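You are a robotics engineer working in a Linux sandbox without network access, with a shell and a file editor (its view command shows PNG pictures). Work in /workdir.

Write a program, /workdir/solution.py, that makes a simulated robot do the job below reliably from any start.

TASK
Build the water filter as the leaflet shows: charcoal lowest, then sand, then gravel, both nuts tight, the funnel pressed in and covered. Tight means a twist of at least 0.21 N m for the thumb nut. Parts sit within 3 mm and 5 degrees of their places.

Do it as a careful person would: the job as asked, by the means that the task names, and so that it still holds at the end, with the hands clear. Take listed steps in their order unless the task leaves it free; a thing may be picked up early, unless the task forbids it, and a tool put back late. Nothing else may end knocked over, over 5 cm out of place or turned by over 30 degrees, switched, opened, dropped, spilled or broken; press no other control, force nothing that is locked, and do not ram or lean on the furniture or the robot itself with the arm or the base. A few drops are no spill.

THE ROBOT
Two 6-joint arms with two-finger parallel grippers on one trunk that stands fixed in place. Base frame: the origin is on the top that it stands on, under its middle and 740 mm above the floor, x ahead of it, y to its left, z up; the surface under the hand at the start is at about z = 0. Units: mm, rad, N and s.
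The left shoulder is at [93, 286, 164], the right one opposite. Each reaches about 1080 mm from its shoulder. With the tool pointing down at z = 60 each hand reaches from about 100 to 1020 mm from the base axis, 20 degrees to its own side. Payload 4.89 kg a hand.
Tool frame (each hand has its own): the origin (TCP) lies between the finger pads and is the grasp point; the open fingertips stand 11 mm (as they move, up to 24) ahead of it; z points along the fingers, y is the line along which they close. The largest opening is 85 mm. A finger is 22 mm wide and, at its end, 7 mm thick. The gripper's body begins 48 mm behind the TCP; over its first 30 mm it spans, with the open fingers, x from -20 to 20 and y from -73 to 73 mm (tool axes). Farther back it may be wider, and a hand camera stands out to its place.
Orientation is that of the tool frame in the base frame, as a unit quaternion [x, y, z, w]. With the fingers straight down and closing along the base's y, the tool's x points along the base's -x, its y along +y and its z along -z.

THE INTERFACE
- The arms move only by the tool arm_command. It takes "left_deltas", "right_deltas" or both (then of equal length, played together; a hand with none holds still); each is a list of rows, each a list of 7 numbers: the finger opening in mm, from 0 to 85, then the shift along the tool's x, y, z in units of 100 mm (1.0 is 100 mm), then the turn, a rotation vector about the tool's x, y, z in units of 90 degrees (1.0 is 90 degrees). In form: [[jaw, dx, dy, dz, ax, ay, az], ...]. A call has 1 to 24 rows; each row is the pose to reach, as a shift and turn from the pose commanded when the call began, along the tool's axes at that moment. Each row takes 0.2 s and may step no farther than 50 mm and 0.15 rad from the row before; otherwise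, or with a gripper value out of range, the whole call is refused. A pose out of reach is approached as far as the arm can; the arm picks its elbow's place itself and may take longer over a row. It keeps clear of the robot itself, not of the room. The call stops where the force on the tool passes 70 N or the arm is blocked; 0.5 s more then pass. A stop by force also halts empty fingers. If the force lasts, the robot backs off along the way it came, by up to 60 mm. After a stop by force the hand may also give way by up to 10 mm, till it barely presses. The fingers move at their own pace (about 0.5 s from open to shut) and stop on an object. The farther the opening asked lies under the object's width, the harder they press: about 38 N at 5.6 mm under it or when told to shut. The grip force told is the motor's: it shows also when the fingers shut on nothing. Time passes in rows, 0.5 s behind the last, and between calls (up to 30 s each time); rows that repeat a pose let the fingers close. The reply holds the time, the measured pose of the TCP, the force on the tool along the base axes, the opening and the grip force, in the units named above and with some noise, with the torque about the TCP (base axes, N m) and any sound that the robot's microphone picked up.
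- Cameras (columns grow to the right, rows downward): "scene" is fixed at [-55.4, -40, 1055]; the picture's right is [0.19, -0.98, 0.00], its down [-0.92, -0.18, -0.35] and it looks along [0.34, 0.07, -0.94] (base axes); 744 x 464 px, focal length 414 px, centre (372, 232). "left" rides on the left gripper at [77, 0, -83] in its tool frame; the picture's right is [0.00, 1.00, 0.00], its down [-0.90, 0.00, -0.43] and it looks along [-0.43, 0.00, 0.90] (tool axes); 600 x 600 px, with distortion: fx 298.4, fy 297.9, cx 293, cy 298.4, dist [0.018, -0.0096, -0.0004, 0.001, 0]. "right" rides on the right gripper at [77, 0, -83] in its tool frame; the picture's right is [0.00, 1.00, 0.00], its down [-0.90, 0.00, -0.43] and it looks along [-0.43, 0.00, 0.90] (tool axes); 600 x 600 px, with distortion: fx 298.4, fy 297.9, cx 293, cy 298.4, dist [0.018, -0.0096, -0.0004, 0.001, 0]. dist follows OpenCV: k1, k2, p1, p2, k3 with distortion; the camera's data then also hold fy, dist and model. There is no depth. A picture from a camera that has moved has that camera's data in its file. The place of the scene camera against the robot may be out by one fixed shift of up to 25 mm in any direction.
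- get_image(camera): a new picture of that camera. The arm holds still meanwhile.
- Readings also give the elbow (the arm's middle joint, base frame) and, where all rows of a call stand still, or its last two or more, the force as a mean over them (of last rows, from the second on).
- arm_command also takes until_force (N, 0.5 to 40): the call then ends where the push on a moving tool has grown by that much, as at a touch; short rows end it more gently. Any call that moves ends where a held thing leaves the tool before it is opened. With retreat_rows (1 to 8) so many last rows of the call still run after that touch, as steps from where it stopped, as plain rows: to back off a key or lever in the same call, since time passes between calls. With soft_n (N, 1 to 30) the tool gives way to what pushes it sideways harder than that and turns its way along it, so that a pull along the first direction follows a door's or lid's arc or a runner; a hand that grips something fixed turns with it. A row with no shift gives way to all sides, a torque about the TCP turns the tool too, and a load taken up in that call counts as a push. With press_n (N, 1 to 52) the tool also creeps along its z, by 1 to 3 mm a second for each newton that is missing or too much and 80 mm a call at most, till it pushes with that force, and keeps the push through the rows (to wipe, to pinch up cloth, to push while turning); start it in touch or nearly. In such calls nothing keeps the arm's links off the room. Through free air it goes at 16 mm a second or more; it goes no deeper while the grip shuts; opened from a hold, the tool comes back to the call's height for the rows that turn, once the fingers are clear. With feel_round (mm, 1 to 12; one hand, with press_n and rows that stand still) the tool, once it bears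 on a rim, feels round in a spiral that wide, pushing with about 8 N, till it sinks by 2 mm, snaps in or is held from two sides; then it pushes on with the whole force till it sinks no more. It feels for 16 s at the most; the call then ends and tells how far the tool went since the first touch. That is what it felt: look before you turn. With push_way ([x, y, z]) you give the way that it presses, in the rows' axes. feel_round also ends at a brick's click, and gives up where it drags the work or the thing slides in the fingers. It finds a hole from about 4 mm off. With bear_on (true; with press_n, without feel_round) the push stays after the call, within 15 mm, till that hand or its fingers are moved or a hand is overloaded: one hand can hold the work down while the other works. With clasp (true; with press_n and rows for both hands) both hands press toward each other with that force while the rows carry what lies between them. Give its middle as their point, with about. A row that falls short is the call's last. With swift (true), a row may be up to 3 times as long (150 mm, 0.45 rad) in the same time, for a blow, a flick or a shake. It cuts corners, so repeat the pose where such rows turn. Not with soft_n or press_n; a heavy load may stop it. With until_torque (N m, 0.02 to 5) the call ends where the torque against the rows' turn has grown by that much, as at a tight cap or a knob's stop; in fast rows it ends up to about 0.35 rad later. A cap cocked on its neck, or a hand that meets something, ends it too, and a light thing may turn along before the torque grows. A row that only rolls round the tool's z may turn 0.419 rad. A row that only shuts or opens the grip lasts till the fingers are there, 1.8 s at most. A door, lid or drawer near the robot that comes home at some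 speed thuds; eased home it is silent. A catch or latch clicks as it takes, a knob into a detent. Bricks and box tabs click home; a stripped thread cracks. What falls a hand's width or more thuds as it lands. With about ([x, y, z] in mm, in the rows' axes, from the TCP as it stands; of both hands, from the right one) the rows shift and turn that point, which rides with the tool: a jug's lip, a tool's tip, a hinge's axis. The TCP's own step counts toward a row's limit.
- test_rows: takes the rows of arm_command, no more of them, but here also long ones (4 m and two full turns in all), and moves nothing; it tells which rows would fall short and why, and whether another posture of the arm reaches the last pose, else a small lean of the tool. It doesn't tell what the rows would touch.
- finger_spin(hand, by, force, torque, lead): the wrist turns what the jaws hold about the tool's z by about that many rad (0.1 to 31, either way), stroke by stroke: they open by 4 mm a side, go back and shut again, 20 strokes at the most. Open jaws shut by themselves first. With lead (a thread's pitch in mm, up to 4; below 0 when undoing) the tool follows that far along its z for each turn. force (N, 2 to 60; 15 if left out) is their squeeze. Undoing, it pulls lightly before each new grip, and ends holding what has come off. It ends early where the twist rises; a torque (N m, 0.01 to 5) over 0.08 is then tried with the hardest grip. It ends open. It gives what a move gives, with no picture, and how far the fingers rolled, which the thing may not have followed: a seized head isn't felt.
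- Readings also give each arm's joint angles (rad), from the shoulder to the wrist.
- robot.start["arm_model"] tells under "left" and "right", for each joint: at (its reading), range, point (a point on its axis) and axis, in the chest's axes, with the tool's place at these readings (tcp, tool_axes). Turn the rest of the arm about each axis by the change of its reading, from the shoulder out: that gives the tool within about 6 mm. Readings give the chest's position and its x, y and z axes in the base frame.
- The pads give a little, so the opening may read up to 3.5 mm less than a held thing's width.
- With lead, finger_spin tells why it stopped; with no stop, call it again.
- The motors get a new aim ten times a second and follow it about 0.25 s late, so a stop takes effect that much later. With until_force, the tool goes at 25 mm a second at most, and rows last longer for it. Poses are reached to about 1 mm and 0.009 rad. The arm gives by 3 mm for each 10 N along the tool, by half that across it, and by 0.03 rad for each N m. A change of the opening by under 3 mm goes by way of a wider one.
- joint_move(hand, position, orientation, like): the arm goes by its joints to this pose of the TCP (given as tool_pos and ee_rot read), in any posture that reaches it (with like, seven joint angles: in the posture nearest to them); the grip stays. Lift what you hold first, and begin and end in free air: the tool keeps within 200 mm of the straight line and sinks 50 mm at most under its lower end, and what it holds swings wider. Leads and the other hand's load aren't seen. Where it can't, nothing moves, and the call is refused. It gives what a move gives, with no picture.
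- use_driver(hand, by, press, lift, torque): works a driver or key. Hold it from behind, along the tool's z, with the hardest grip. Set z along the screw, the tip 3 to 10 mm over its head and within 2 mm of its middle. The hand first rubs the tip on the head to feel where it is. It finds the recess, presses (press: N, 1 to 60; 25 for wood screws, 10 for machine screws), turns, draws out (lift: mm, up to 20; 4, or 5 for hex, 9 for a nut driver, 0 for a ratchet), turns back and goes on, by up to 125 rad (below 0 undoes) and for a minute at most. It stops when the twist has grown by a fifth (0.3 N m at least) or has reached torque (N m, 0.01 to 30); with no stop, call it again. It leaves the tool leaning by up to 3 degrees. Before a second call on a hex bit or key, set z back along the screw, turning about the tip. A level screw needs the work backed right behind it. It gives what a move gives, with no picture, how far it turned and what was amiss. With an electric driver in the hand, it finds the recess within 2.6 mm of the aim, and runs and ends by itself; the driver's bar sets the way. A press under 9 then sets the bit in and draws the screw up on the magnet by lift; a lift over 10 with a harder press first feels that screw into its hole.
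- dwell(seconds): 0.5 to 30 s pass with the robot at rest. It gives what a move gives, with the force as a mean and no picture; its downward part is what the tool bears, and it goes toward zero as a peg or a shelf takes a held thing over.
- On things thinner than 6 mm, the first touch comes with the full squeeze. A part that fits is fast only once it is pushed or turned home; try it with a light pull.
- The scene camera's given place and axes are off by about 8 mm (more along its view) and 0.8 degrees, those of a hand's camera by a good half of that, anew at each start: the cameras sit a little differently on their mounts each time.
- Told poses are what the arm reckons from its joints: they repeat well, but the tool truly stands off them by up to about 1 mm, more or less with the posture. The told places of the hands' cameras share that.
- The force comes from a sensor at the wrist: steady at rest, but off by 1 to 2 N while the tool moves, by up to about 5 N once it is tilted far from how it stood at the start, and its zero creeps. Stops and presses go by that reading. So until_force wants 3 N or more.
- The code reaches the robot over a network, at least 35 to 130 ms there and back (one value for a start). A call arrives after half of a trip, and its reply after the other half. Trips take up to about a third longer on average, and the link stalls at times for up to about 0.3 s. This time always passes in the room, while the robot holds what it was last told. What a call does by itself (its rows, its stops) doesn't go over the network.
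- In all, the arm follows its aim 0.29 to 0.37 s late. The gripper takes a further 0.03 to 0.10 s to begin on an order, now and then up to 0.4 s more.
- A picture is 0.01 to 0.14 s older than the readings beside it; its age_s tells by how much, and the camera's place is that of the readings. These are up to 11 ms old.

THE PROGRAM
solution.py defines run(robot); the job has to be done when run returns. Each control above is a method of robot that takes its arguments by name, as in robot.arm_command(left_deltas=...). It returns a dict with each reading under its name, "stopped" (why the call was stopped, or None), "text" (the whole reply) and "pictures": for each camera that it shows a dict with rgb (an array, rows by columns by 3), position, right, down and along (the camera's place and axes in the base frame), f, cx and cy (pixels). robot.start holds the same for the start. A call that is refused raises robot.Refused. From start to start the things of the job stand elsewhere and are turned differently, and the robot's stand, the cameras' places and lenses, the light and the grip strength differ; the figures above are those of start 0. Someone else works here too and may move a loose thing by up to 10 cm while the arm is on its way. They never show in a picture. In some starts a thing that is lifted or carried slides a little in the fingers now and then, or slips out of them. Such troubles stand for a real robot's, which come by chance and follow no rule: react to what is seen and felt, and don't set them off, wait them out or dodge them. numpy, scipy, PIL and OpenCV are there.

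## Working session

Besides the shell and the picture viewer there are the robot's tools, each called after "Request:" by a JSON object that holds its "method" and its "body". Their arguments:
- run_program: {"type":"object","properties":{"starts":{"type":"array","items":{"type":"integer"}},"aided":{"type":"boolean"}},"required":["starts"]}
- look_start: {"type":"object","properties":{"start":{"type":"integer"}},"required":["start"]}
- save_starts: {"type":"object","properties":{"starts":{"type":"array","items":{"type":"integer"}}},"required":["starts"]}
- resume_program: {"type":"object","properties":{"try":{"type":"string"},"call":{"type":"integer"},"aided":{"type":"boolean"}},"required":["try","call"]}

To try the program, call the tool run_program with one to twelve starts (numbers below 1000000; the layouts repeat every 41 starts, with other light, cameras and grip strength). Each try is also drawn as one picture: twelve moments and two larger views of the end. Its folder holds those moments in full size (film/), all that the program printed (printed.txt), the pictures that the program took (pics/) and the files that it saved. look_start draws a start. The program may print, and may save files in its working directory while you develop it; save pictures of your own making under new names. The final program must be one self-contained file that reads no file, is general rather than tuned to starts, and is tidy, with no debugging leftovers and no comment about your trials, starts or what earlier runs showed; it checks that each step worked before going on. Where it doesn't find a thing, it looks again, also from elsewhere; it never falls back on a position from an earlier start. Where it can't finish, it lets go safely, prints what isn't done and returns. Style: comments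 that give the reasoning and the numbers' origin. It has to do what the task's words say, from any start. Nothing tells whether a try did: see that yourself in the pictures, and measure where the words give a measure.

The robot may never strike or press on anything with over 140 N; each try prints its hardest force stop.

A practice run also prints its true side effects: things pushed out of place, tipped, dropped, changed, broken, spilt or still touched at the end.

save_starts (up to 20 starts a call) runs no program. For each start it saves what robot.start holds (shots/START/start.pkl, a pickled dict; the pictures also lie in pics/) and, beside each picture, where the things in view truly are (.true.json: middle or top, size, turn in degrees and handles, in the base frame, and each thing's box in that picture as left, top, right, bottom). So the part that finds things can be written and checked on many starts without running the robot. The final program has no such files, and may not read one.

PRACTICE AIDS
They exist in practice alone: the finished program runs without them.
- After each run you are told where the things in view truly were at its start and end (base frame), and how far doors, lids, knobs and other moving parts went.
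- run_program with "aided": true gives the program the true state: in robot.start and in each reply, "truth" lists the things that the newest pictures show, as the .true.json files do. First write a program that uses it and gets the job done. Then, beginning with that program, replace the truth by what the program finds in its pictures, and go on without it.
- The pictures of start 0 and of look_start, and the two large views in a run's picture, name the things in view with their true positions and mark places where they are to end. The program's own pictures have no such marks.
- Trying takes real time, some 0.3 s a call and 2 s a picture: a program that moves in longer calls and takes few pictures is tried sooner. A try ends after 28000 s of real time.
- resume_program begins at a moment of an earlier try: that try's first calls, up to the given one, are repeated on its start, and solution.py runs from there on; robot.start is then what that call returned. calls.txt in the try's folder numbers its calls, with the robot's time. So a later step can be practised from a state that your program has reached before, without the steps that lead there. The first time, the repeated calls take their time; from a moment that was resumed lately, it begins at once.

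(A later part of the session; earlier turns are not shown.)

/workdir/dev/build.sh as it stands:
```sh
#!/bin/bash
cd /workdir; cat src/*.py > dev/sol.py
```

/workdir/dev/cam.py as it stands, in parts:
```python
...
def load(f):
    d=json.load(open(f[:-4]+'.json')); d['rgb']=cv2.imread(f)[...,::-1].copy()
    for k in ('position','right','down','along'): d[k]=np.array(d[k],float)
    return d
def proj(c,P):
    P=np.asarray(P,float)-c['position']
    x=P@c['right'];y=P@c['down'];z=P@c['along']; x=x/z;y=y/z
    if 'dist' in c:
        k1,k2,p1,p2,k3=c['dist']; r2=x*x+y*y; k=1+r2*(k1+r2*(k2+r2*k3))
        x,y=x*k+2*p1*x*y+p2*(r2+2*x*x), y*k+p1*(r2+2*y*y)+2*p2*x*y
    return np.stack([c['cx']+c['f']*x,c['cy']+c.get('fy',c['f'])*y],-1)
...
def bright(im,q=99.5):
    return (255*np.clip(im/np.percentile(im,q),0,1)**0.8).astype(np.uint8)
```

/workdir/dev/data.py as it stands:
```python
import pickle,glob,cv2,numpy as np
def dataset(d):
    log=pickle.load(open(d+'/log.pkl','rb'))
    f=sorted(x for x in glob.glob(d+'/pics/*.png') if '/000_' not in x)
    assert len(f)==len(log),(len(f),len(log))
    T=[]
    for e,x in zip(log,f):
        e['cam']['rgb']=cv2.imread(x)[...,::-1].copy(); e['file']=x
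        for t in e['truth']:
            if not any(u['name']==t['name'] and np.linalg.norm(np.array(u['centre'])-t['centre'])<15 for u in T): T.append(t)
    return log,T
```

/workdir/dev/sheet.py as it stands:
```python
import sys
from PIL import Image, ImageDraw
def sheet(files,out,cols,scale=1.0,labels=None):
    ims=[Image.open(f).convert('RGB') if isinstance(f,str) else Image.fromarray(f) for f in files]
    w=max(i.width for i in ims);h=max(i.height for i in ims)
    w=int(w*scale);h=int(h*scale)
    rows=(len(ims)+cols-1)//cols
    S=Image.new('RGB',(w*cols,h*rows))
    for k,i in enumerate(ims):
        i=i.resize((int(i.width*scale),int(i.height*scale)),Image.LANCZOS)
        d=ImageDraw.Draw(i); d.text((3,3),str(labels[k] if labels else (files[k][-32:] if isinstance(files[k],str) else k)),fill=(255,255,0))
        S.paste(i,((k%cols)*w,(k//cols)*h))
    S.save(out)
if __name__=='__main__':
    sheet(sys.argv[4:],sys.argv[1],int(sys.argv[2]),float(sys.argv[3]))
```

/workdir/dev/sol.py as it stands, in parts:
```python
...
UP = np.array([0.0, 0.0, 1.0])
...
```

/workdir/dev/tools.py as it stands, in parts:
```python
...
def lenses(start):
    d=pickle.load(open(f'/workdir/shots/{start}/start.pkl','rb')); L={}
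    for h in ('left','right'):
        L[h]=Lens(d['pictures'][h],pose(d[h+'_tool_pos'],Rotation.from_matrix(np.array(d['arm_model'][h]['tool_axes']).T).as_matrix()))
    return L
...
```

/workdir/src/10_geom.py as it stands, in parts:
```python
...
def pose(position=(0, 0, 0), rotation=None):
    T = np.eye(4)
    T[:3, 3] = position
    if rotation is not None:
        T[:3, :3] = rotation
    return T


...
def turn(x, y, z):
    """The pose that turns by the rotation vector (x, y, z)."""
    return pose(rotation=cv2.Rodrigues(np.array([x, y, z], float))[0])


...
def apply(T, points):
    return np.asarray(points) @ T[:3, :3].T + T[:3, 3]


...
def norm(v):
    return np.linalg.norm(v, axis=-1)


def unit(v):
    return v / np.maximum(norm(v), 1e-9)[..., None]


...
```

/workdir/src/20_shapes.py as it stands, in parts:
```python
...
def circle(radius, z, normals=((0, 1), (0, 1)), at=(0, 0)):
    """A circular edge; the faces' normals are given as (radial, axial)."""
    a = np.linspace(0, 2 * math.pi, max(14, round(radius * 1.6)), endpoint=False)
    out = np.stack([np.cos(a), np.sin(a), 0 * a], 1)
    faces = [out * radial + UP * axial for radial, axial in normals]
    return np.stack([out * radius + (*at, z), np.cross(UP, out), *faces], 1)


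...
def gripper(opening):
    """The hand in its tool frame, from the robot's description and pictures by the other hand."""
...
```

View /workdir/view/a.png

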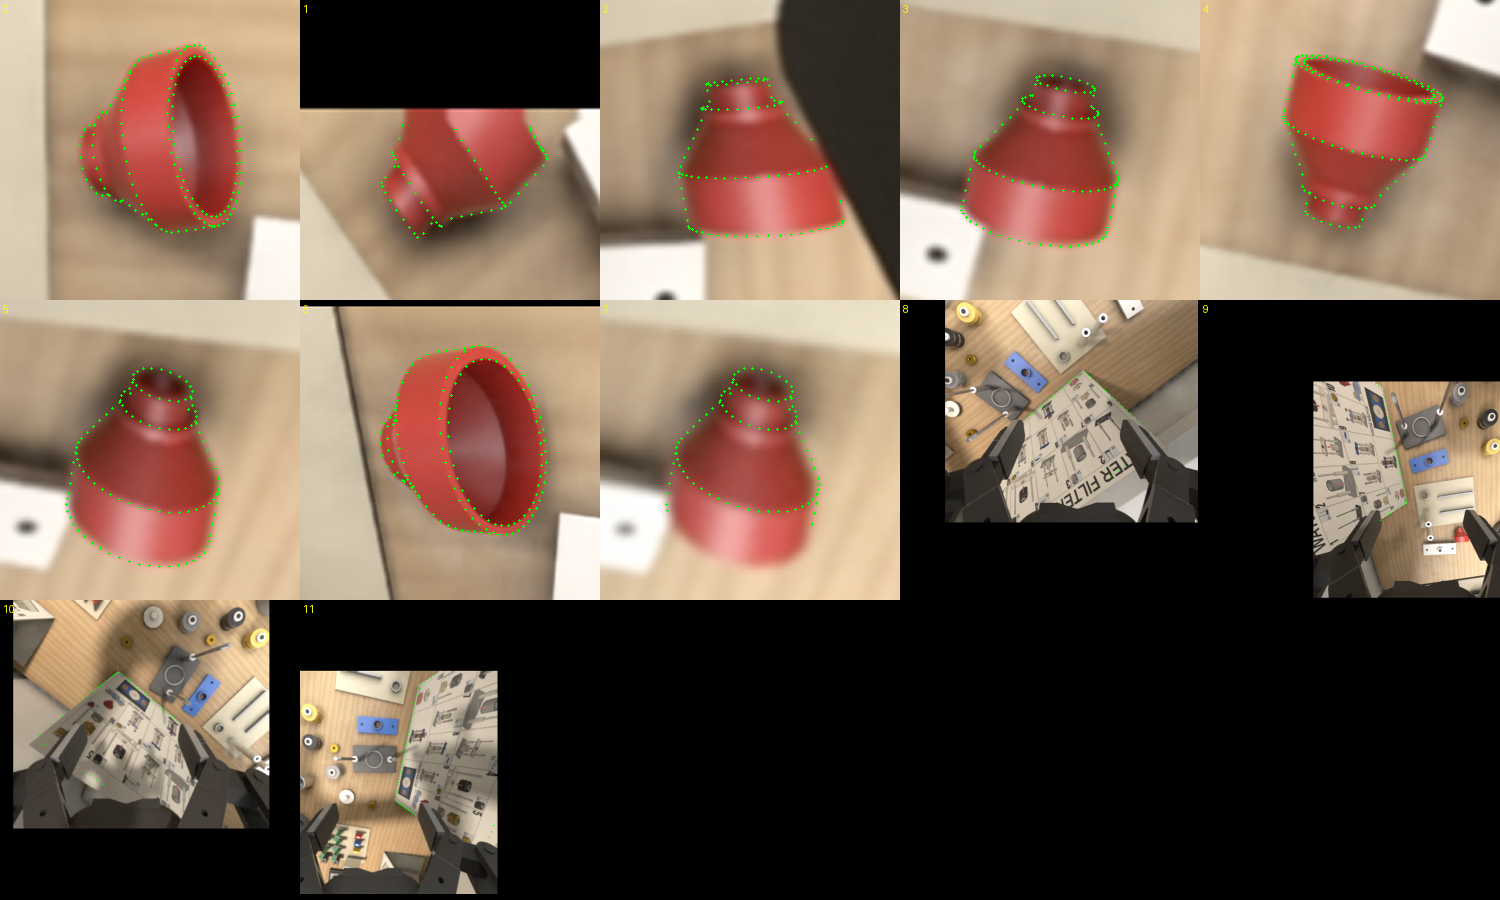

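```bash
cd /workdir && cat dev/exp4.py; python - <<'EOF'
import pickle,re,numpy as np
from collections import Counter
log=pickle.load(open('runs/011_start31/log.pkl','rb'))
C=Counter((e[0] if isinstance(e[0],str) else e[0][0],re.sub(r'[-\d.]+','#',e[3])[:230]) for e in log)
for k,v in C.most_common(14): print(v,k)
d=pickle.load(open('shots/0/start.pkl','rb'))
for h in ('left','right'): print(h,d['arm_model'][h])
print({k:v for k,v in d.items() if k not in('pictures','arm_model','text','truth')})
for s in range(0,40,5):
    d=pickle.load(open(f'shots/{s}/start.pkl','rb')); print(s,d['chest position'] if 'chest position' in d else None,d['left_tool_pos'],d['right_tool_pos'],d['left_ee_rot'],d['right_ee_rot'])
EOF
```

```text
def run(robot):
    import time
    W=World(robot); L=W.L; R=W.R; log=[]; rng=np.random.default_rng(0)
    for A in (L,R): A.go([*A.p[:2],400])
    def park(phi,r=300,z=450):
        for a in np.linspace(park.phi,phi,max(2,int(abs(phi-park.phi)/20)+1))[1:]:
            a=math.radians(a); u=np.array([math.cos(a),-math.sin(a),0]); n=np.array([math.sin(a),math.cos(a),0])
            R.go(np.array([60,-420,z])+r*u+134*n,down(-a))
        park.phi=phi; print(phi,W.last['right_joint angles'],W.last['right_elbow'])
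    park.phi=0; park(40,380)
    L.go([330,150,400],hold=3)
    def test(p,yaw,pitch,tag,jaw=70):
        Rm=down(yaw,pitch); mid=down(yaw/2)
        poses=[(L.p,mid,jaw),(np.array([330,150,400.]),down(yaw),jaw),(p+[0,0,200]-60*Rm[:,2],Rm,jaw),(p,Rm,jaw)]
        try: t=robot.test_rows(left_deltas=L.rows(poses))['text']
        except robot.Refused as e: t='REF '+str(e)
        log.append((tag,p,Rm,t,W.last['right_joint angles']))
    for i in range(330):
        r=rng.uniform(120,270); a=math.radians(rng.uniform(-110,0))
        test(np.array([60+r*math.cos(a),420+r*math.sin(a),rng.uniform(20,50)]),math.radians(rng.uniform(-178,110)),rng.choice([0,0,rng.uniform(-0.7,0.7)]),'own')
    for i in range(200):
        test(np.array([rng.uniform(20,170),rng.uniform(-140,140),rng.choice([rng.uniform(20,50),rng.uniform(50,350)])]),math.radians(rng.uniform(-178,100)),rng.choice([0,0,rng.uniform(-0.6,0.6)]),'post')
    L.go([330,0,400],hold=3)
    for phi in (40,150):
        park(phi,300,500)
        for i in range(130):
            r=rng.uniform(100,230); a=math.radians(rng.uniform(-10,110))
            test(np.array([60+r*math.cos(a),-420+r*math.sin(a),rng.uniform(20,50)]),math.radians(rng.uniform(-178,100)),rng.choice([0,0,rng.uniform(-0.6,0.6)]),'other%d'%phi)
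    robot.get_image(camera='scene')
    # settling
    L.go([330,200,300])
    for i in range(5): print(W.last['time_s'],L.pos()); W.last=robot.dwell(seconds=0.5)
    L.go([300,0,400],down(-1.5,0.9)); L.look()
    for i in range(5): W.last=robot.dwell(seconds=0.5); print(W.last['time_s'],L.pos())
    pickle.dump(log,open('log.pkl','wb'))
166 ('own', "left hand would fall short: row # (row #: the arm would meet the robot's body; short by # mm and # rad; no clear posture reaches the last pose from here; it does with the tool turned by [#, #, #] rad about the base axes)")
142 ('post', 'every row is in reach')
87 ('other40', 'left hand would fall short: row #, # (row #: the arm would meet the other arm; short by # mm and # rad; no clear posture reaches the last pose from here)')
83 ('own', 'every row is in reach')
44 ('other150', 'every row is in reach')
22 ('other150', 'left hand would fall short: row #, # (row #: the arm would meet the other arm; short by # mm and # rad; no clear posture reaches the last pose from here; it does with the tool turned by [#, #, #] rad about the base axes)')
21 ('own', "left hand would fall short: row #, # (row #: the arm can't take that pose from this posture; short by # mm and # rad; no clear posture reaches the last pose from here)")
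21 ('post', "left hand would fall short: row # (row #: the arm would meet the robot's body; short by # mm and # rad; no clear posture reaches the last pose from here)")
21 ('other150', 'left hand would fall short: row #, # (row #: the arm would meet the other arm; short by # mm and # rad; no clear posture reaches the last pose from here)')
20 ('other150', 'left hand would fall short: row #, # (row #: the arm would meet the other arm; short by # mm and # rad; another posture of the arm reaches the last pose)')
17 ('post', "left hand would fall short: row # (row #: the arm would meet the robot's body; short by # mm and # rad; no clear posture reaches the last pose from here; it does with the tool turned by [#, #, #] rad about the base axes)")
15 ('own', "left hand would fall short: row # (row #: the arm would meet the robot's body; short by # mm and # rad; no clear posture reaches the last pose from here)")
12 ('own', "left hand would fall short: row # (row #: the arm would meet the robot's body; short by # mm and # rad; another posture of the arm reaches the last pose)")
12 ('other40', 'left hand would fall short: row #, # (row #: the arm would meet the other arm; short by # mm and # rad; no clear posture reaches the last pose from here; it does with the tool turned by [#, #, #] rad about the base axes)')
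left {'at': [-0.24155, 0.26704, 0.0, 1.50308, 1.76976, 1.5708, -0.24208], 'range': [[-2.96706, 2.96706], [-1.65806, 1.95477], [0.0, 0.0], [0.03491, 2.86234], [-1.15192, 4.76475], [-2.96706, 2.96706], [-3.05433, 3.05433]], 'point': [[60.0, 420.0, 0.0], [93.0, 286.0, 0.0], [93.0, 286.0, 0.0], [170.5, 440.0, 410.0], [543.6, 532.0, 332.4], [574.0, 408.6, 332.4], [671.1, 432.6, 232.4]], 'axis': [[0.0, 0.0, -1.0], [-0.2393, 0.971, 0.0], [0.0, 0.0, 0.0], [-0.2393, 0.971, 0.0], [0.2393, -0.971, 0.0], [0.971, 0.2393, -0.0003], [0.0002, 0.0001, 1.0]], 'slides': [False, False, False, False, False, False, False], 'tcp': [671.0, 432.6, 90.3], 'tool_axes': [[-1.0, 0.0005, 0.0002], [0.0005, 1.0, -0.0001], [-0.0002, -0.0001, -1.0]]}
right {'at': [0.23614, 0.06912, 0.0, 1.48056, 1.54968, 1.5708, 0.23597], 'range': [[-2.96706, 2.96706], [-1.65806, 1.95477], [0.0, 0.0], [0.03491, 2.86234], [-1.15192, 4.76475], [-2.96706, 2.96706], [-3.05433, 3.05433]], 'point': [[60.0, -420.0, 0.0], [27.7, -285.8, 0.0], [27.7, -285.8, 0.0], [86.9, -406.3, 424.0], [468.0, -314.7, 432.3], [438.3, -191.2, 432.3], [535.5, -167.8, 332.3]], 'axis': [[0.0, 0.0, 1.0], [-0.2339, 0.9723, 0.0], [0.0, 0.0, 0.0], [-0.2339, 0.9723, 0.0], [0.2339, -0.9723, 0.0], [-0.9723, -0.2339, 0.0001], [-0.0001, 0.0, -1.0]], 'slides': [False, False, False, False, False, False, False], 'tcp': [535.5, -167.8, 190.2], 'tool_axes': [[-1.0, 0.0, 0.0001], [0.0, 1.0, 0.0], [-0.0001, 0.0, -1.0]]}
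{'stopped': None, 'time_s': 0.0, 'left_tool_pos': [670.9, 432.6, 254.4], 'left_ee_rot': [0.0, 1.0, 0.0, 0.0], 'left_wrist_force': [0.0, 0.0, 0.0], 'left_torque': [0.0, 0.0, 0.0], 'left_width': 85.0, 'left_grasp_force': 0.0, 'left_joint angles': [-0.241, 0.267, 0.0, 1.503, 1.77, 1.571, -0.243], 'left_elbow': [171.0, 439.9, 574.2], 'right_tool_pos': [535.4, -168.0, 354.2], 'right_ee_rot': [0.0, 1.0, 0.0, 0.0], 'right_wrist_force': [0.0, 0.0, 0.0], 'right_torque': [0.0, 0.0, 0.0], 'right_width': 85.0, 'right_grasp_force': 0.1, 'right_joint angles': [0.236, 0.07, 0.0, 1.48, 1.55, 1.571, 0.236], 'right_elbow': [87.0, -406.0, 588.0], 'chest position': [0.1, -0.0, 164.0], 'chest axes': [[1.0, 0.0, 0.0], [0.0, 1.0, 0.0], [0.0, 0.0, 1.0]]}
0 [0.1, -0.0, 164.0] [670.9, 432.6, 254.4] [535.4, -168.0, 354.2] [0.0, 1.0, 0.0, 0.0] [0.0, 1.0, 0.0, 0.0]
5 [0.1, 0.1, 163.8] [618.5, 355.1, 264.1] [539.5, -153.6, 327.5] [0.0, 1.0, 0.0, 0.0] [0.0, 1.0, 0.0, 0.0]
10 [-0.1, -0.2, 163.9] [529.7, 395.4, 341.4] [554.6, -82.7, 342.6] [0.0, 1.0, 0.0, 0.002] [0.0, 1.0, 0.0, 0.0]
15 [-0.0, -0.3, 164.0] [573.5, 322.3, 289.5] [545.2, -133.5, 289.4] [0.0, 1.0, 0.0, 0.0] [0.0, 1.0, 0.001, 0.0]
20 [0.0, -0.0, 164.1] [540.8, 251.1, 294.1] [513.0, -282.3, 271.9] [0.0, 1.0, 0.0, 0.0] [0.0, 1.0, 0.0, 0.0]
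25 [0.2, -0.1, 163.9] [521.4, 206.8, 264.6] [609.0, -240.8, 347.4] [-0.001, 1.0, 0.0, -0.001] [0.0, 1.0, 0.0, 0.0]
30 [-0.2, -0.0, 163.9] [590.5, 267.6, 272.7] [542.3, -143.9, 295.4] [0.0, 1.0, 0.0, 0.001] [0.0, 1.0, 0.0, 0.0]
35 [-0.1, -0.2, 163.9] [495.0, 264.7, 335.2] [543.7, -140.5, 357.2] [0.0, 1.0, 0.0, 0.0] [0.0, 1.0, 0.0, 0.001]
```

```bash
cd /workdir && cat > src/40_robot.py <<'EOF'
# ---------------------------------------------------------------------------------------------
# The arms' geometry. Link lengths are those of robot.start["arm_model"]; the links' girths were
# taken from pictures. Joint angles are the six that move, in the order of the readings.
# ---------------------------------------------------------------------------------------------

UPPER_ARM, FOREARM, WRIST_LINK, HAND_LENGTH, SIDE_STEP = 425.0, 392.0, 100.0, 242.0, 134.0
MAST = np.array([[0, 0, 0, 0, 0, 1100, 40.0]])


def capsule_distance(points, capsules):
    """From each point to the nearest of the capsules, given as rows of (end, end, radius)."""
    start, run = capsules[:, :3], capsules[:, 3:6] - capsules[:, :3]
    offset = points[:, None] - start
    along = np.clip((offset * run).sum(-1) / (run * run).sum(-1), 0, 1)
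    return (norm(offset - along[..., None] * run) - capsules[:, 6]).min(1)


def beads(capsules):
    """Points along the capsules, 25 mm apart at most, and the radius at each."""
    counts = (norm(capsules[:, 3:6] - capsules[:, :3]) // 25 + 2).astype(int)
    points = [np.linspace(c[:3], c[3:6], n) for c, n in zip(capsules, counts)]
    return np.concatenate(points), np.repeat(capsules[:, 6], counts)


class Linkage:
    """One arm. side is 1 for the left and -1 for the right: they mirror each other."""

    def __init__(self, model, chest, side):
        self.side = side
        self.base = np.add(chest, model['point'][0])
        self.limits = np.delete(model['range'], 2, 0)

    def _plane(self, swivel):
        """The level direction in which the arm reaches, and the one to which its hand is set off."""
        cos, sin = math.cos(swivel), math.sin(swivel)
        return np.array([cos, -self.side * sin, 0]), np.array([-sin, -self.side * cos, 0])

    def joints(self, tool):
        """The joint angles for a tool pose, or None where the arm can't take it with room to spare."""
        fingers = tool[:3, 2]
        wrist = tool[:3, 3] - HAND_LENGTH * fingers - self.base
        away = math.hypot(*wrist[:2])
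        if away < SIDE_STEP + 20:
            return None
        swivel = -self.side * math.atan2(wrist[1], wrist[0]) - math.asin(SIDE_STEP / away)
        ahead, inward = self._plane(swivel)
        link = unit(np.cross(inward, fingers)) * self.side
        out, up = (wrist - WRIST_LINK * link) @ np.array([ahead, UP]).T
        bend = (out ** 2 + up ** 2 - UPPER_ARM ** 2 - FOREARM ** 2) / (2 * UPPER_ARM * FOREARM)
        if abs(bend) > 0.96:
            return None
        elbow = math.acos(bend)
        shoulder = math.atan2(out, up) - math.atan2(FOREARM * math.sin(elbow), UPPER_ARM + FOREARM * bend)
        nod = shoulder + elbow + math.pi / 2 - math.atan2(link @ ahead, link[2])
        wag = math.acos(np.clip(-fingers @ inward, -1, 1))
        roll = self.side * math.atan2(np.cross(link, tool[:3, 0]) @ fingers, -link @ tool[:3, 0])
        angles = np.array([swivel, shoulder, elbow, nod, wag, roll])
        room = np.minimum(angles - self.limits[:, 0], self.limits[:, 1] - angles)
        # With the fingers along the shoulder's axis two joints line up, and the wrist would whirl.
        return angles if room.min() > 0.08 and math.sin(wag) > 0.35 else None

    def _chain(self, angles):
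        swivel, shoulder, elbow, nod, wag, _ = angles
        ahead, inward = self._plane(swivel)
        upper, fore, link = (ahead * math.sin(a) + UP * math.cos(a) for a in
                             (shoulder, shoulder + elbow, shoulder + elbow + math.pi / 2 - nod))
        fingers = np.cross(link, inward) * self.side * math.sin(wag) - inward * math.cos(wag)
        return inward, upper, fore, link, fingers

    def tool(self, angles):
        inward, upper, fore, link, fingers = self._chain(angles)
        place = (self.base + UPPER_ARM * upper + FOREARM * fore + SIDE_STEP * inward
                 + WRIST_LINK * link + HAND_LENGTH * fingers)
        axes = np.stack([-link, np.cross(fingers, -link), fingers], 1)
        return pose(place, axes) @ turn(0, 0, -self.side * angles[5])

    def capsules(self, angles):
        """Rows 0 to 3 are the base and upper arm, 4 and 5 the forearm, 6 and 7 the wrist."""
        inward, upper, fore, link, fingers = self._chain(angles)
        base, elbow = self.base, self.base + UPPER_ARM * upper
        end = elbow + FOREARM * fore
        knuckle = end + SIDE_STEP * inward
        wrist = knuckle + WRIST_LINK * link
        return np.array([np.r_[a, b, r] for a, b, r in (
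            (base - 160 * UP, base + 20 * UP, 62),
            (base + 38 * inward, base + 158 * inward, 60),
            (base + 138 * inward, elbow + 138 * inward, 50),
            (elbow + 27 * inward, elbow + 147 * inward, 55),
            (elbow + 7 * inward, end + 7 * inward, 40),
            (end - 13 * inward, knuckle, 40),
            (knuckle - 10 * link, wrist + 10 * link, 40),
            (wrist - 20 * fingers, wrist + 100 * fingers, 40))])


EOF
bash dev/build.sh; cat > dev/t6.py <<'EOF'
from tools import *
np.set_printoptions(precision=3,suppress=True,linewidth=200)
d=pickle.load(open('shots/31/start.pkl','rb'))
K={h:Linkage(d['arm_model'][h],d['chest position'],s) for h,s in(('left',1),('right',-1))}
T=pose([400.5,-10.5,329.7],Rotation.from_quat([0,0.901,-0.002,0.434]).as_matrix()); q=K['right'].joints(T); print(q,[0.906,-0.04,2.056,2.67,2.236,0.674]); print(K['right'].tool(q)-T)
for h in K:
    T=pose(d[h+'_tool_pos'],Rotation.from_quat(d[h+'_ee_rot']).as_matrix()); q=K[h].joints(T); print(q,d[h+'_joint angles'],np.abs(K[h].tool(q)-T).max())
# check against logged readings
for s in (0,7):
  for e in pickle.load(open(f'runs/010_start{s}/log.pkl','rb')):
    h=e['hand']; b=e['before']; T=pose(b[h+'_tool_pos'],Rotation.from_quat(b[h+'_ee_rot']).as_matrix()); q=K[h].joints(T)
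    if q is None or np.abs(q-np.delete(b[h+'_joint angles'],2)).max()>0.02: print('diff',h,q,b[h+'_joint angles'])
log=pickle.load(open('runs/011_start31/log.pkl','rb'))
from collections import defaultdict
G=defaultdict(list)
for tag,p,R,t,qr in log:
    T=pose(p,R); q=K['left'].joints(T)
    why='ok' if 'every row' in t else 'body' if "robot's body" in t else 'other' if 'other arm' in t else 'self' if 'itself' in t else 'pose'
    if q is None: G[tag,why,'noik'].append(0); continue
    C=K['left'].capsules(q); hand=apply(T,gripper(70).skin); P,r=beads(C[5:]); 
    qr=np.delete(qr,2); O=K['right'].capsules(qr); PA,rA=beads(C[2:])
    own=min(capsule_distance(hand,C[:4]).min(),(capsule_distance(P,C[:3])-r).min())
    mast=min(capsule_distance(hand,MAST).min(),(capsule_distance(PA,MAST)-rA).min())
    oth=min(capsule_distance(hand,O).min(),(capsule_distance(PA,O)-rA).min())
    G[tag,why,'ik'].append((own,mast,oth))
for k in sorted(G):
    if k[2]=='noik': print(k,len(G[k])); continue
    A=np.array(G[k]); m=A.min(1); o=np.argsort(m)
    print(k,len(A),'pct',np.percentile(m,[0,5,25,50,75,95,100]).round(), 'extreme',(A[o[:3]] if k[1]=='ok' else A[o[-3:]]).round().tolist())
EOF
python dev/t6.py
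```

```text
[ 0.906 -0.039  2.056  2.672  0.905  0.672] [0.906, -0.04, 2.056, 2.67, 2.236, 0.674]
[[-0.  0.  0.  0.]
 [ 0.  0. -0.  0.]
 [ 0. -0. -0.  0.]
 [ 0.  0.  0.  0.]]
[ 0.142 -0.028  1.636  1.608  1.569  0.142] [0.141, -0.028, 0.0, 1.637, 1.607, 1.573, 0.14] 2.842170943040401e-14
[-0.03   0.167  1.417  1.584  1.571 -0.028] [-0.03, 0.168, 0.0, 1.417, 1.585, 1.571, -0.028] 1.7053025658242404e-13
diff left [-0.23  -0.017  1.564  1.305  1.511 -0.222] [-0.23, -0.016, 0.0, 1.564, 1.304, 1.63, -0.222]
diff left [ 0.378  0.153  1.381  1.297  1.492 -0.31 ] [0.379, 0.154, 0.0, 1.382, 1.299, 1.649, -0.309]
diff left [ 0.282 -0.211  1.802  1.621  1.818  1.677] [0.283, -0.209, 0.0, 1.801, 1.62, 1.325, 1.679]
diff left [ 0.747 -0.34   1.89   1.628  1.631  2.492] [0.747, -0.34, 0.0, 1.89, 1.628, 1.51, 2.494]
diff left [ 0.534 -0.399  1.88   1.313  1.378 -0.845] [0.532, -0.4, 0.0, 1.88, 1.312, 1.763, -0.846]
diff right [-0.229 -0.016  1.562  1.302  1.513 -0.218] [-0.229, -0.014, 0.0, 1.562, 1.302, 1.63, -0.218]
diff right [ 0.379  0.154  1.382  1.298  1.492 -0.311] [0.379, 0.154, 0.0, 1.382, 1.299, 1.649, -0.312]
diff right [ 0.283 -0.209  1.799  1.616  1.817  1.68 ] [0.283, -0.208, 0.0, 1.798, 1.614, 1.325, 1.681]
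diff right [ 0.747 -0.342  1.892  1.634  1.631  2.495] [0.747, -0.342, 0.0, 1.892, 1.635, 1.511, 2.496]
diff right [ 0.532 -0.401  1.879  1.313  1.382 -0.844] [0.532, -0.401, 0.0, 1.88, 1.314, 1.761, -0.845]
diff left [-0.233 -0.015  1.561  1.299  1.517 -0.224] [-0.232, -0.014, 0.0, 1.56, 1.299, 1.625, -0.222]
diff left [ 0.379  0.157  1.378  1.295  1.488 -0.309] [0.379, 0.155, 0.0, 1.379, 1.297, 1.653, -0.309]
diff left [ 0.285 -0.211  1.801  1.621  1.816  1.682] [0.283, -0.211, 0.0, 1.801, 1.621, 1.325, 1.682]
diff left [ 0.749 -0.341  1.891  1.631  1.629  2.495] [0.749, -0.34, 0.0, 1.892, 1.632, 1.513, 2.496]
diff left [ 0.531 -0.402  1.881  1.314  1.381 -0.853] [0.531, -0.401, 0.0, 1.881, 1.316, 1.759, -0.853]
diff right [-0.231 -0.017  1.563  1.302  1.514 -0.224] [-0.23, -0.016, 0.0, 1.564, 1.302, 1.628, -0.223]
diff right [ 0.379  0.155  1.379  1.294  1.49  -0.311] [0.379, 0.155, 0.0, 1.381, 1.295, 1.651, -0.312]
diff right [ 0.28  -0.209  1.798  1.611  1.822  1.679] [0.279, -0.209, 0.0, 1.798, 1.613, 1.321, 1.681]
diff right [ 0.746 -0.343  1.893  1.631  1.633  2.49 ] [0.745, -0.344, 0.0, 1.894, 1.634, 1.508, 2.489]
diff right [ 0.532 -0.405  1.883  1.317  1.38  -0.846] [0.532, -0.403, 0.0, 1.883, 1.316, 1.763, -0.846]
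('other150', 'body', 'ik') 8 pct [-71. -60. -23.  11.  30.  37.  37.] extreme [[294.0, 37.0, 28.0], [294.0, 49.0, 36.0], [294.0, 43.0, 37.0]]
('other150', 'ok', 'ik') 44 pct [-17.   7.  21.  36.  43.  55.  61.] extreme [[275.0, -17.0, 96.0], [272.0, -16.0, 52.0], [284.0, 7.0, 99.0]]
('other150', 'other', 'ik') 73 pct [-91. -66. -40. -19.   4.  22.  34.] extreme [[294.0, 25.0, 59.0], [294.0, 30.0, 30.0], [294.0, 34.0, 69.0]]
('other150', 'other', 'noik') 2
('other150', 'pose', 'ik') 1 pct [12. 12. 12. 12. 12. 12. 12.] extreme [[292.0, 12.0, 27.0]]
('other150', 'pose', 'noik') 2
('other40', 'body', 'noik') 1
('other40', 'other', 'ik') 111 pct [-90. -86. -76. -55. -40.   4.  26.] extreme [[287.0, 14.0, 51.0], [289.0, 22.0, 15.0], [290.0, 27.0, 26.0]]
('other40', 'other', 'noik') 2
('other40', 'pose', 'ik') 15 pct [-47. -46. -37. -26. -17. -13. -11.] extreme [[292.0, -15.0, 38.0], [292.0, -14.0, 29.0], [292.0, -9.0, -11.0]]
('other40', 'pose', 'noik') 1
('own', 'body', 'ik') 9 pct [-29. -17.  12.  33.  36.  44.  47.] extreme [[36.0, 79.0, 392.0], [41.0, 185.0, 426.0], [47.0, 123.0, 342.0]]
('own', 'body', 'noik') 191
('own', 'ok', 'ik') 82 pct [ 30.  33.  39.  49.  58. 107. 165.] extreme [[111.0, 30.0, 340.0], [31.0, 143.0, 348.0], [32.0, 197.0, 451.0]]
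('own', 'ok', 'noik') 1
('own', 'pose', 'ik') 1 pct [40. 40. 40. 40. 40. 40. 40.] extreme [[40.0, 128.0, 368.0]]
('own', 'pose', 'noik') 46
('post', 'body', 'ik') 40 pct [-69. -60. -48. -39. -33. -15.  -8.] extreme [[221.0, -16.0, 142.0], [137.0, -14.0, 254.0], [169.0, -8.0, 200.0]]
('post', 'body', 'noik') 1
('post', 'ok', 'ik') 142 pct [-66. -45. -14.  15.  40.  78.  99.] extreme [[276.0, -66.0, 108.0], [245.0, -65.0, 129.0], [251.0, -57.0, 90.0]]
('post', 'other', 'ik') 17 pct [-40. -32. -27. -11.  12.  37.  43.] extreme [[292.0, 23.0, 50.0], [292.0, 37.0, 36.0], [290.0, 84.0, 43.0]]
```

```bash
cd /workdir && python - <<'EOF'
s=open('src/40_robot.py').read()
s=s.replace("wag = math.acos(np.clip(-fingers @ inward, -1, 1))","wag = math.acos(np.clip(fingers @ inward, -1, 1))").replace("math.sin(wag) - inward * math.cos(wag)","math.sin(wag) + inward * math.cos(wag)")
open('src/40_robot.py','w').write(s)
EOF
bash dev/build.sh; cat > dev/t3.py <<'EOF'
from tools import *
import cam
L=lenses(2); ims=[]
def draw(im,px,c):
    for q in px:
        if 0<=q[0]<im.shape[1] and 0<=q[1]<im.shape[0]: cv2.circle(im,(int(q[0]),int(q[1])),1,c,-1)
P=np.concatenate([circle(40,z)[:,0] for z in (0,100,200,300,400,600)]); A=np.array([[0,0,z] for z in range(0,1100,10)])
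for f in ('runs/010_start0/pics/014_left.png','runs/010_start0/pics/018_left.png','runs/010_start0/pics/047_right.png','runs/007_start2/pics/177_left.png','shots/3/pics/000_scene.png','runs/011_start31/pics/'+sorted(os.listdir('runs/011_start31/pics'))[-1]):
    c=cam.load(f); im=cam.bright(c['rgb']); ok=lambda X:X[(X-c['position'])@c['along']>30]
    draw(im,cam.proj(c,ok(P)),(0,255,0)); draw(im,cam.proj(c,ok(A)),(255,0,0)); ims.append(im)
sheet(ims,'view/a.png',3,0.9)
EOF
python dev/t3.py; python - <<'EOF'
import json,numpy as np
for s in range(0,40,3): print(s,json.load(open(f'/workdir/shots/{s}/pics/000_scene.json'))['position'])
EOF
```

```text
0 [-55.4, -40.0, 1055.0]
3 [-83.6, 11.1, 811.0]
6 [-47.0, 73.1, 1039.1]
9 [49.0, -698.3, 480.9]
12 [36.0, 104.5, 1094.3]
15 [42.9, -140.0, 1000.6]
18 [35.3, 139.1, 960.8]
21 [5.5, 57.8, 1134.7]
24 [97.3, -8.2, 1064.3]
27 [36.7, -109.2, 1117.0]
30 [24.0, -740.9, 399.1]
33 [75.5, -76.0, 1070.6]
36 [-103.1, -151.9, 1398.6]
39 [89.5, -174.3, 1009.3]
```

View /workdir/view/a.png

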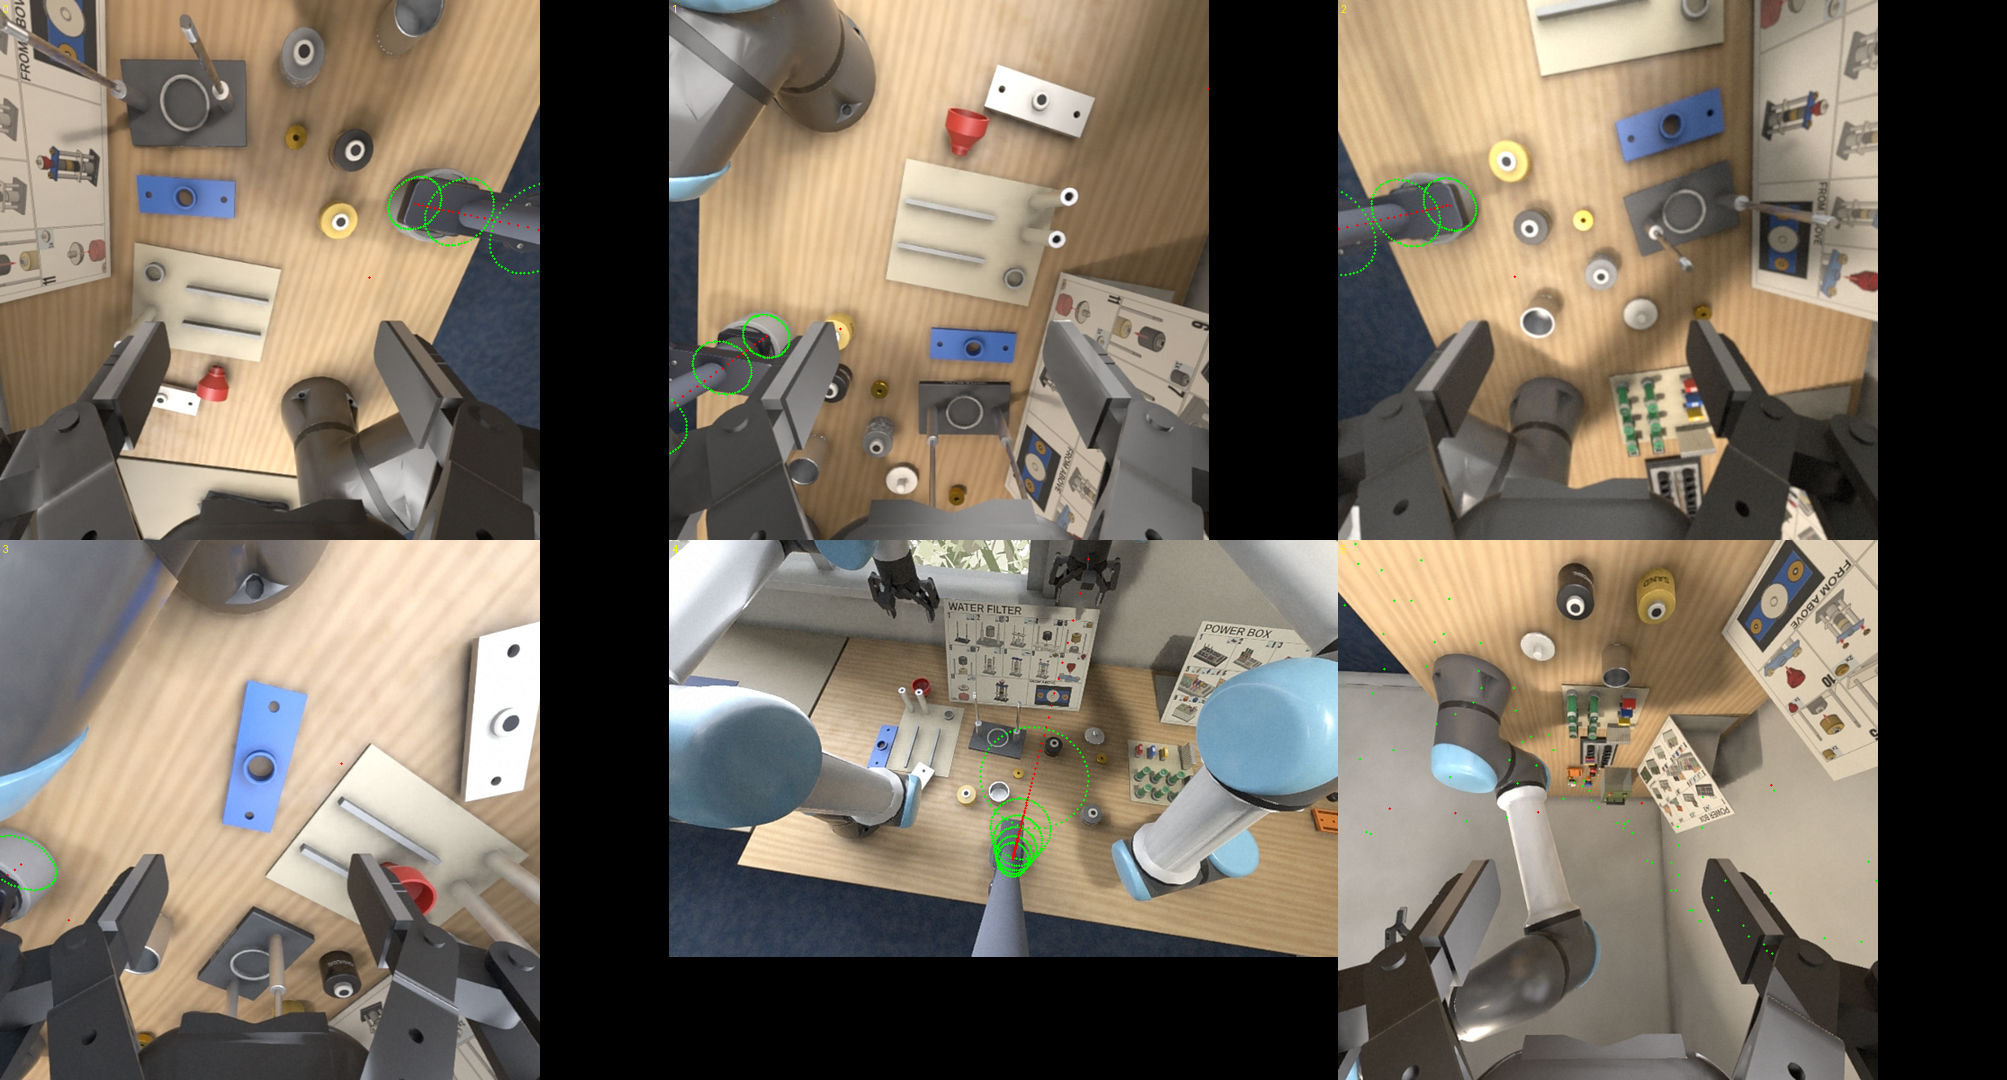

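```bash
cd /workdir && cat > dev/t3.py <<'EOF'
from tools import *
np.set_printoptions(precision=1,suppress=True,linewidth=200)
d=pickle.load(open('shots/31/start.pkl','rb'))
K={h:Linkage(d['arm_model'][h],d['chest position'],s) for h,s in(('left',1),('right',-1))}
log=pickle.load(open('runs/011_start31/log.pkl','rb'))
D=[]
for tag,p,R,t,qr in log:
    if tag!='post' or 'other arm' in t: continue
    T=pose(p,R); q=K['left'].joints(T)
    if q is None: continue
    C=K['left'].capsules(q); hand=apply(T,gripper(70).skin)[::3]; PA,rA=beads(C[2:])
    D.append(('every row' in t,np.vstack([hand,PA]),np.r_[np.zeros(len(hand)),rA],p))
rng=np.random.default_rng(0)
def clear(x):
    M=np.array([[0,0,0,0,0,x[0],x[1]],[x[2],0,x[3],x[4],0,800,x[5]]])
    return np.array([(capsule_distance(P,M)-r).min() for ok,P,r,p in D])
ok=np.array([e[0] for e in D])
def loss(x):
    c=clear(x); return np.sum(np.log1p(np.exp(np.where(ok,-c,c)/4)))
from scipy.optimize import minimize
r=minimize(loss,[80,60,-20,100,-150,50],method='Nelder-Mead',options=dict(maxfev=300)); print(r.x,r.fun); c=clear(r.x)
print(np.sort(c[ok])[:8],np.sort(c[~ok])[-8:])
print(np.array([e[3] for e in D])[~ok])
EOF
python dev/t3.py | head -60
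```

```text
[  46.1   46.2  -18.6  134.7 -166.3   24.4] 8.839572479253166
[-6.9  1.5  3.5  3.9  4.2  4.3  5.2  5.6] [-7.3 -6.5 -5.6 -5.4 -4.7 -3.4 -0.7 -0.2]
[[  22.7  -33.    74.1]
 [  49.5  -33.9   30.1]
 [  66.2   -7.7   27.9]
 [  38.3   61.    40.2]
 [  35.3  -66.6   23. ]
 [  30.1    1.5   99.8]
 [  34.6  -61.5  177.7]
 [  40.3   43.9   26.4]
 [  78.9   35.9   25.3]
 [  33.4   64.    74.8]
 [  27.1  -23.9   40.5]
 [  51.7  -22.1   42.8]
 [  49.6   12.7  157.6]
 [  59.1    7.8   20.4]
 [  49.5   49.4   21.7]
 [  26.3    6.2  116.9]
 [  32.3 -130.4   21.4]
 [  63.   -11.1   28.5]
 [  70.6  -39.4   20.3]
 [  28.7 -128.2   22.6]
 [  42.5   -7.2   22.5]
 [  22.3  -21.7  279.1]
 [  32.9  -17.9   45.2]
 [  72.8   17.    38.6]
 [  61.8   32.4   41.6]
 [  93.4  115.7   46. ]
 [  30.6   23.5  302.6]
 [  55.5  -45.3   36.7]
 [  41.4   48.8   27.2]
 [  40.4   37.5   32.9]
 [  51.2   42.    44.9]
 [  75.   -14.2   74.2]
 [  37.7   14.3  174.4]
 [  79.    94.4   85.6]
 [  87.4  -53.6   49.8]
 [  42.6  -28.    32.6]
 [  49.6  -70.2   30.9]
 [  48.6  -55.1   25.6]
 [  36.4   65.1  236. ]
 [  63.9  -14.8   47.7]]
```

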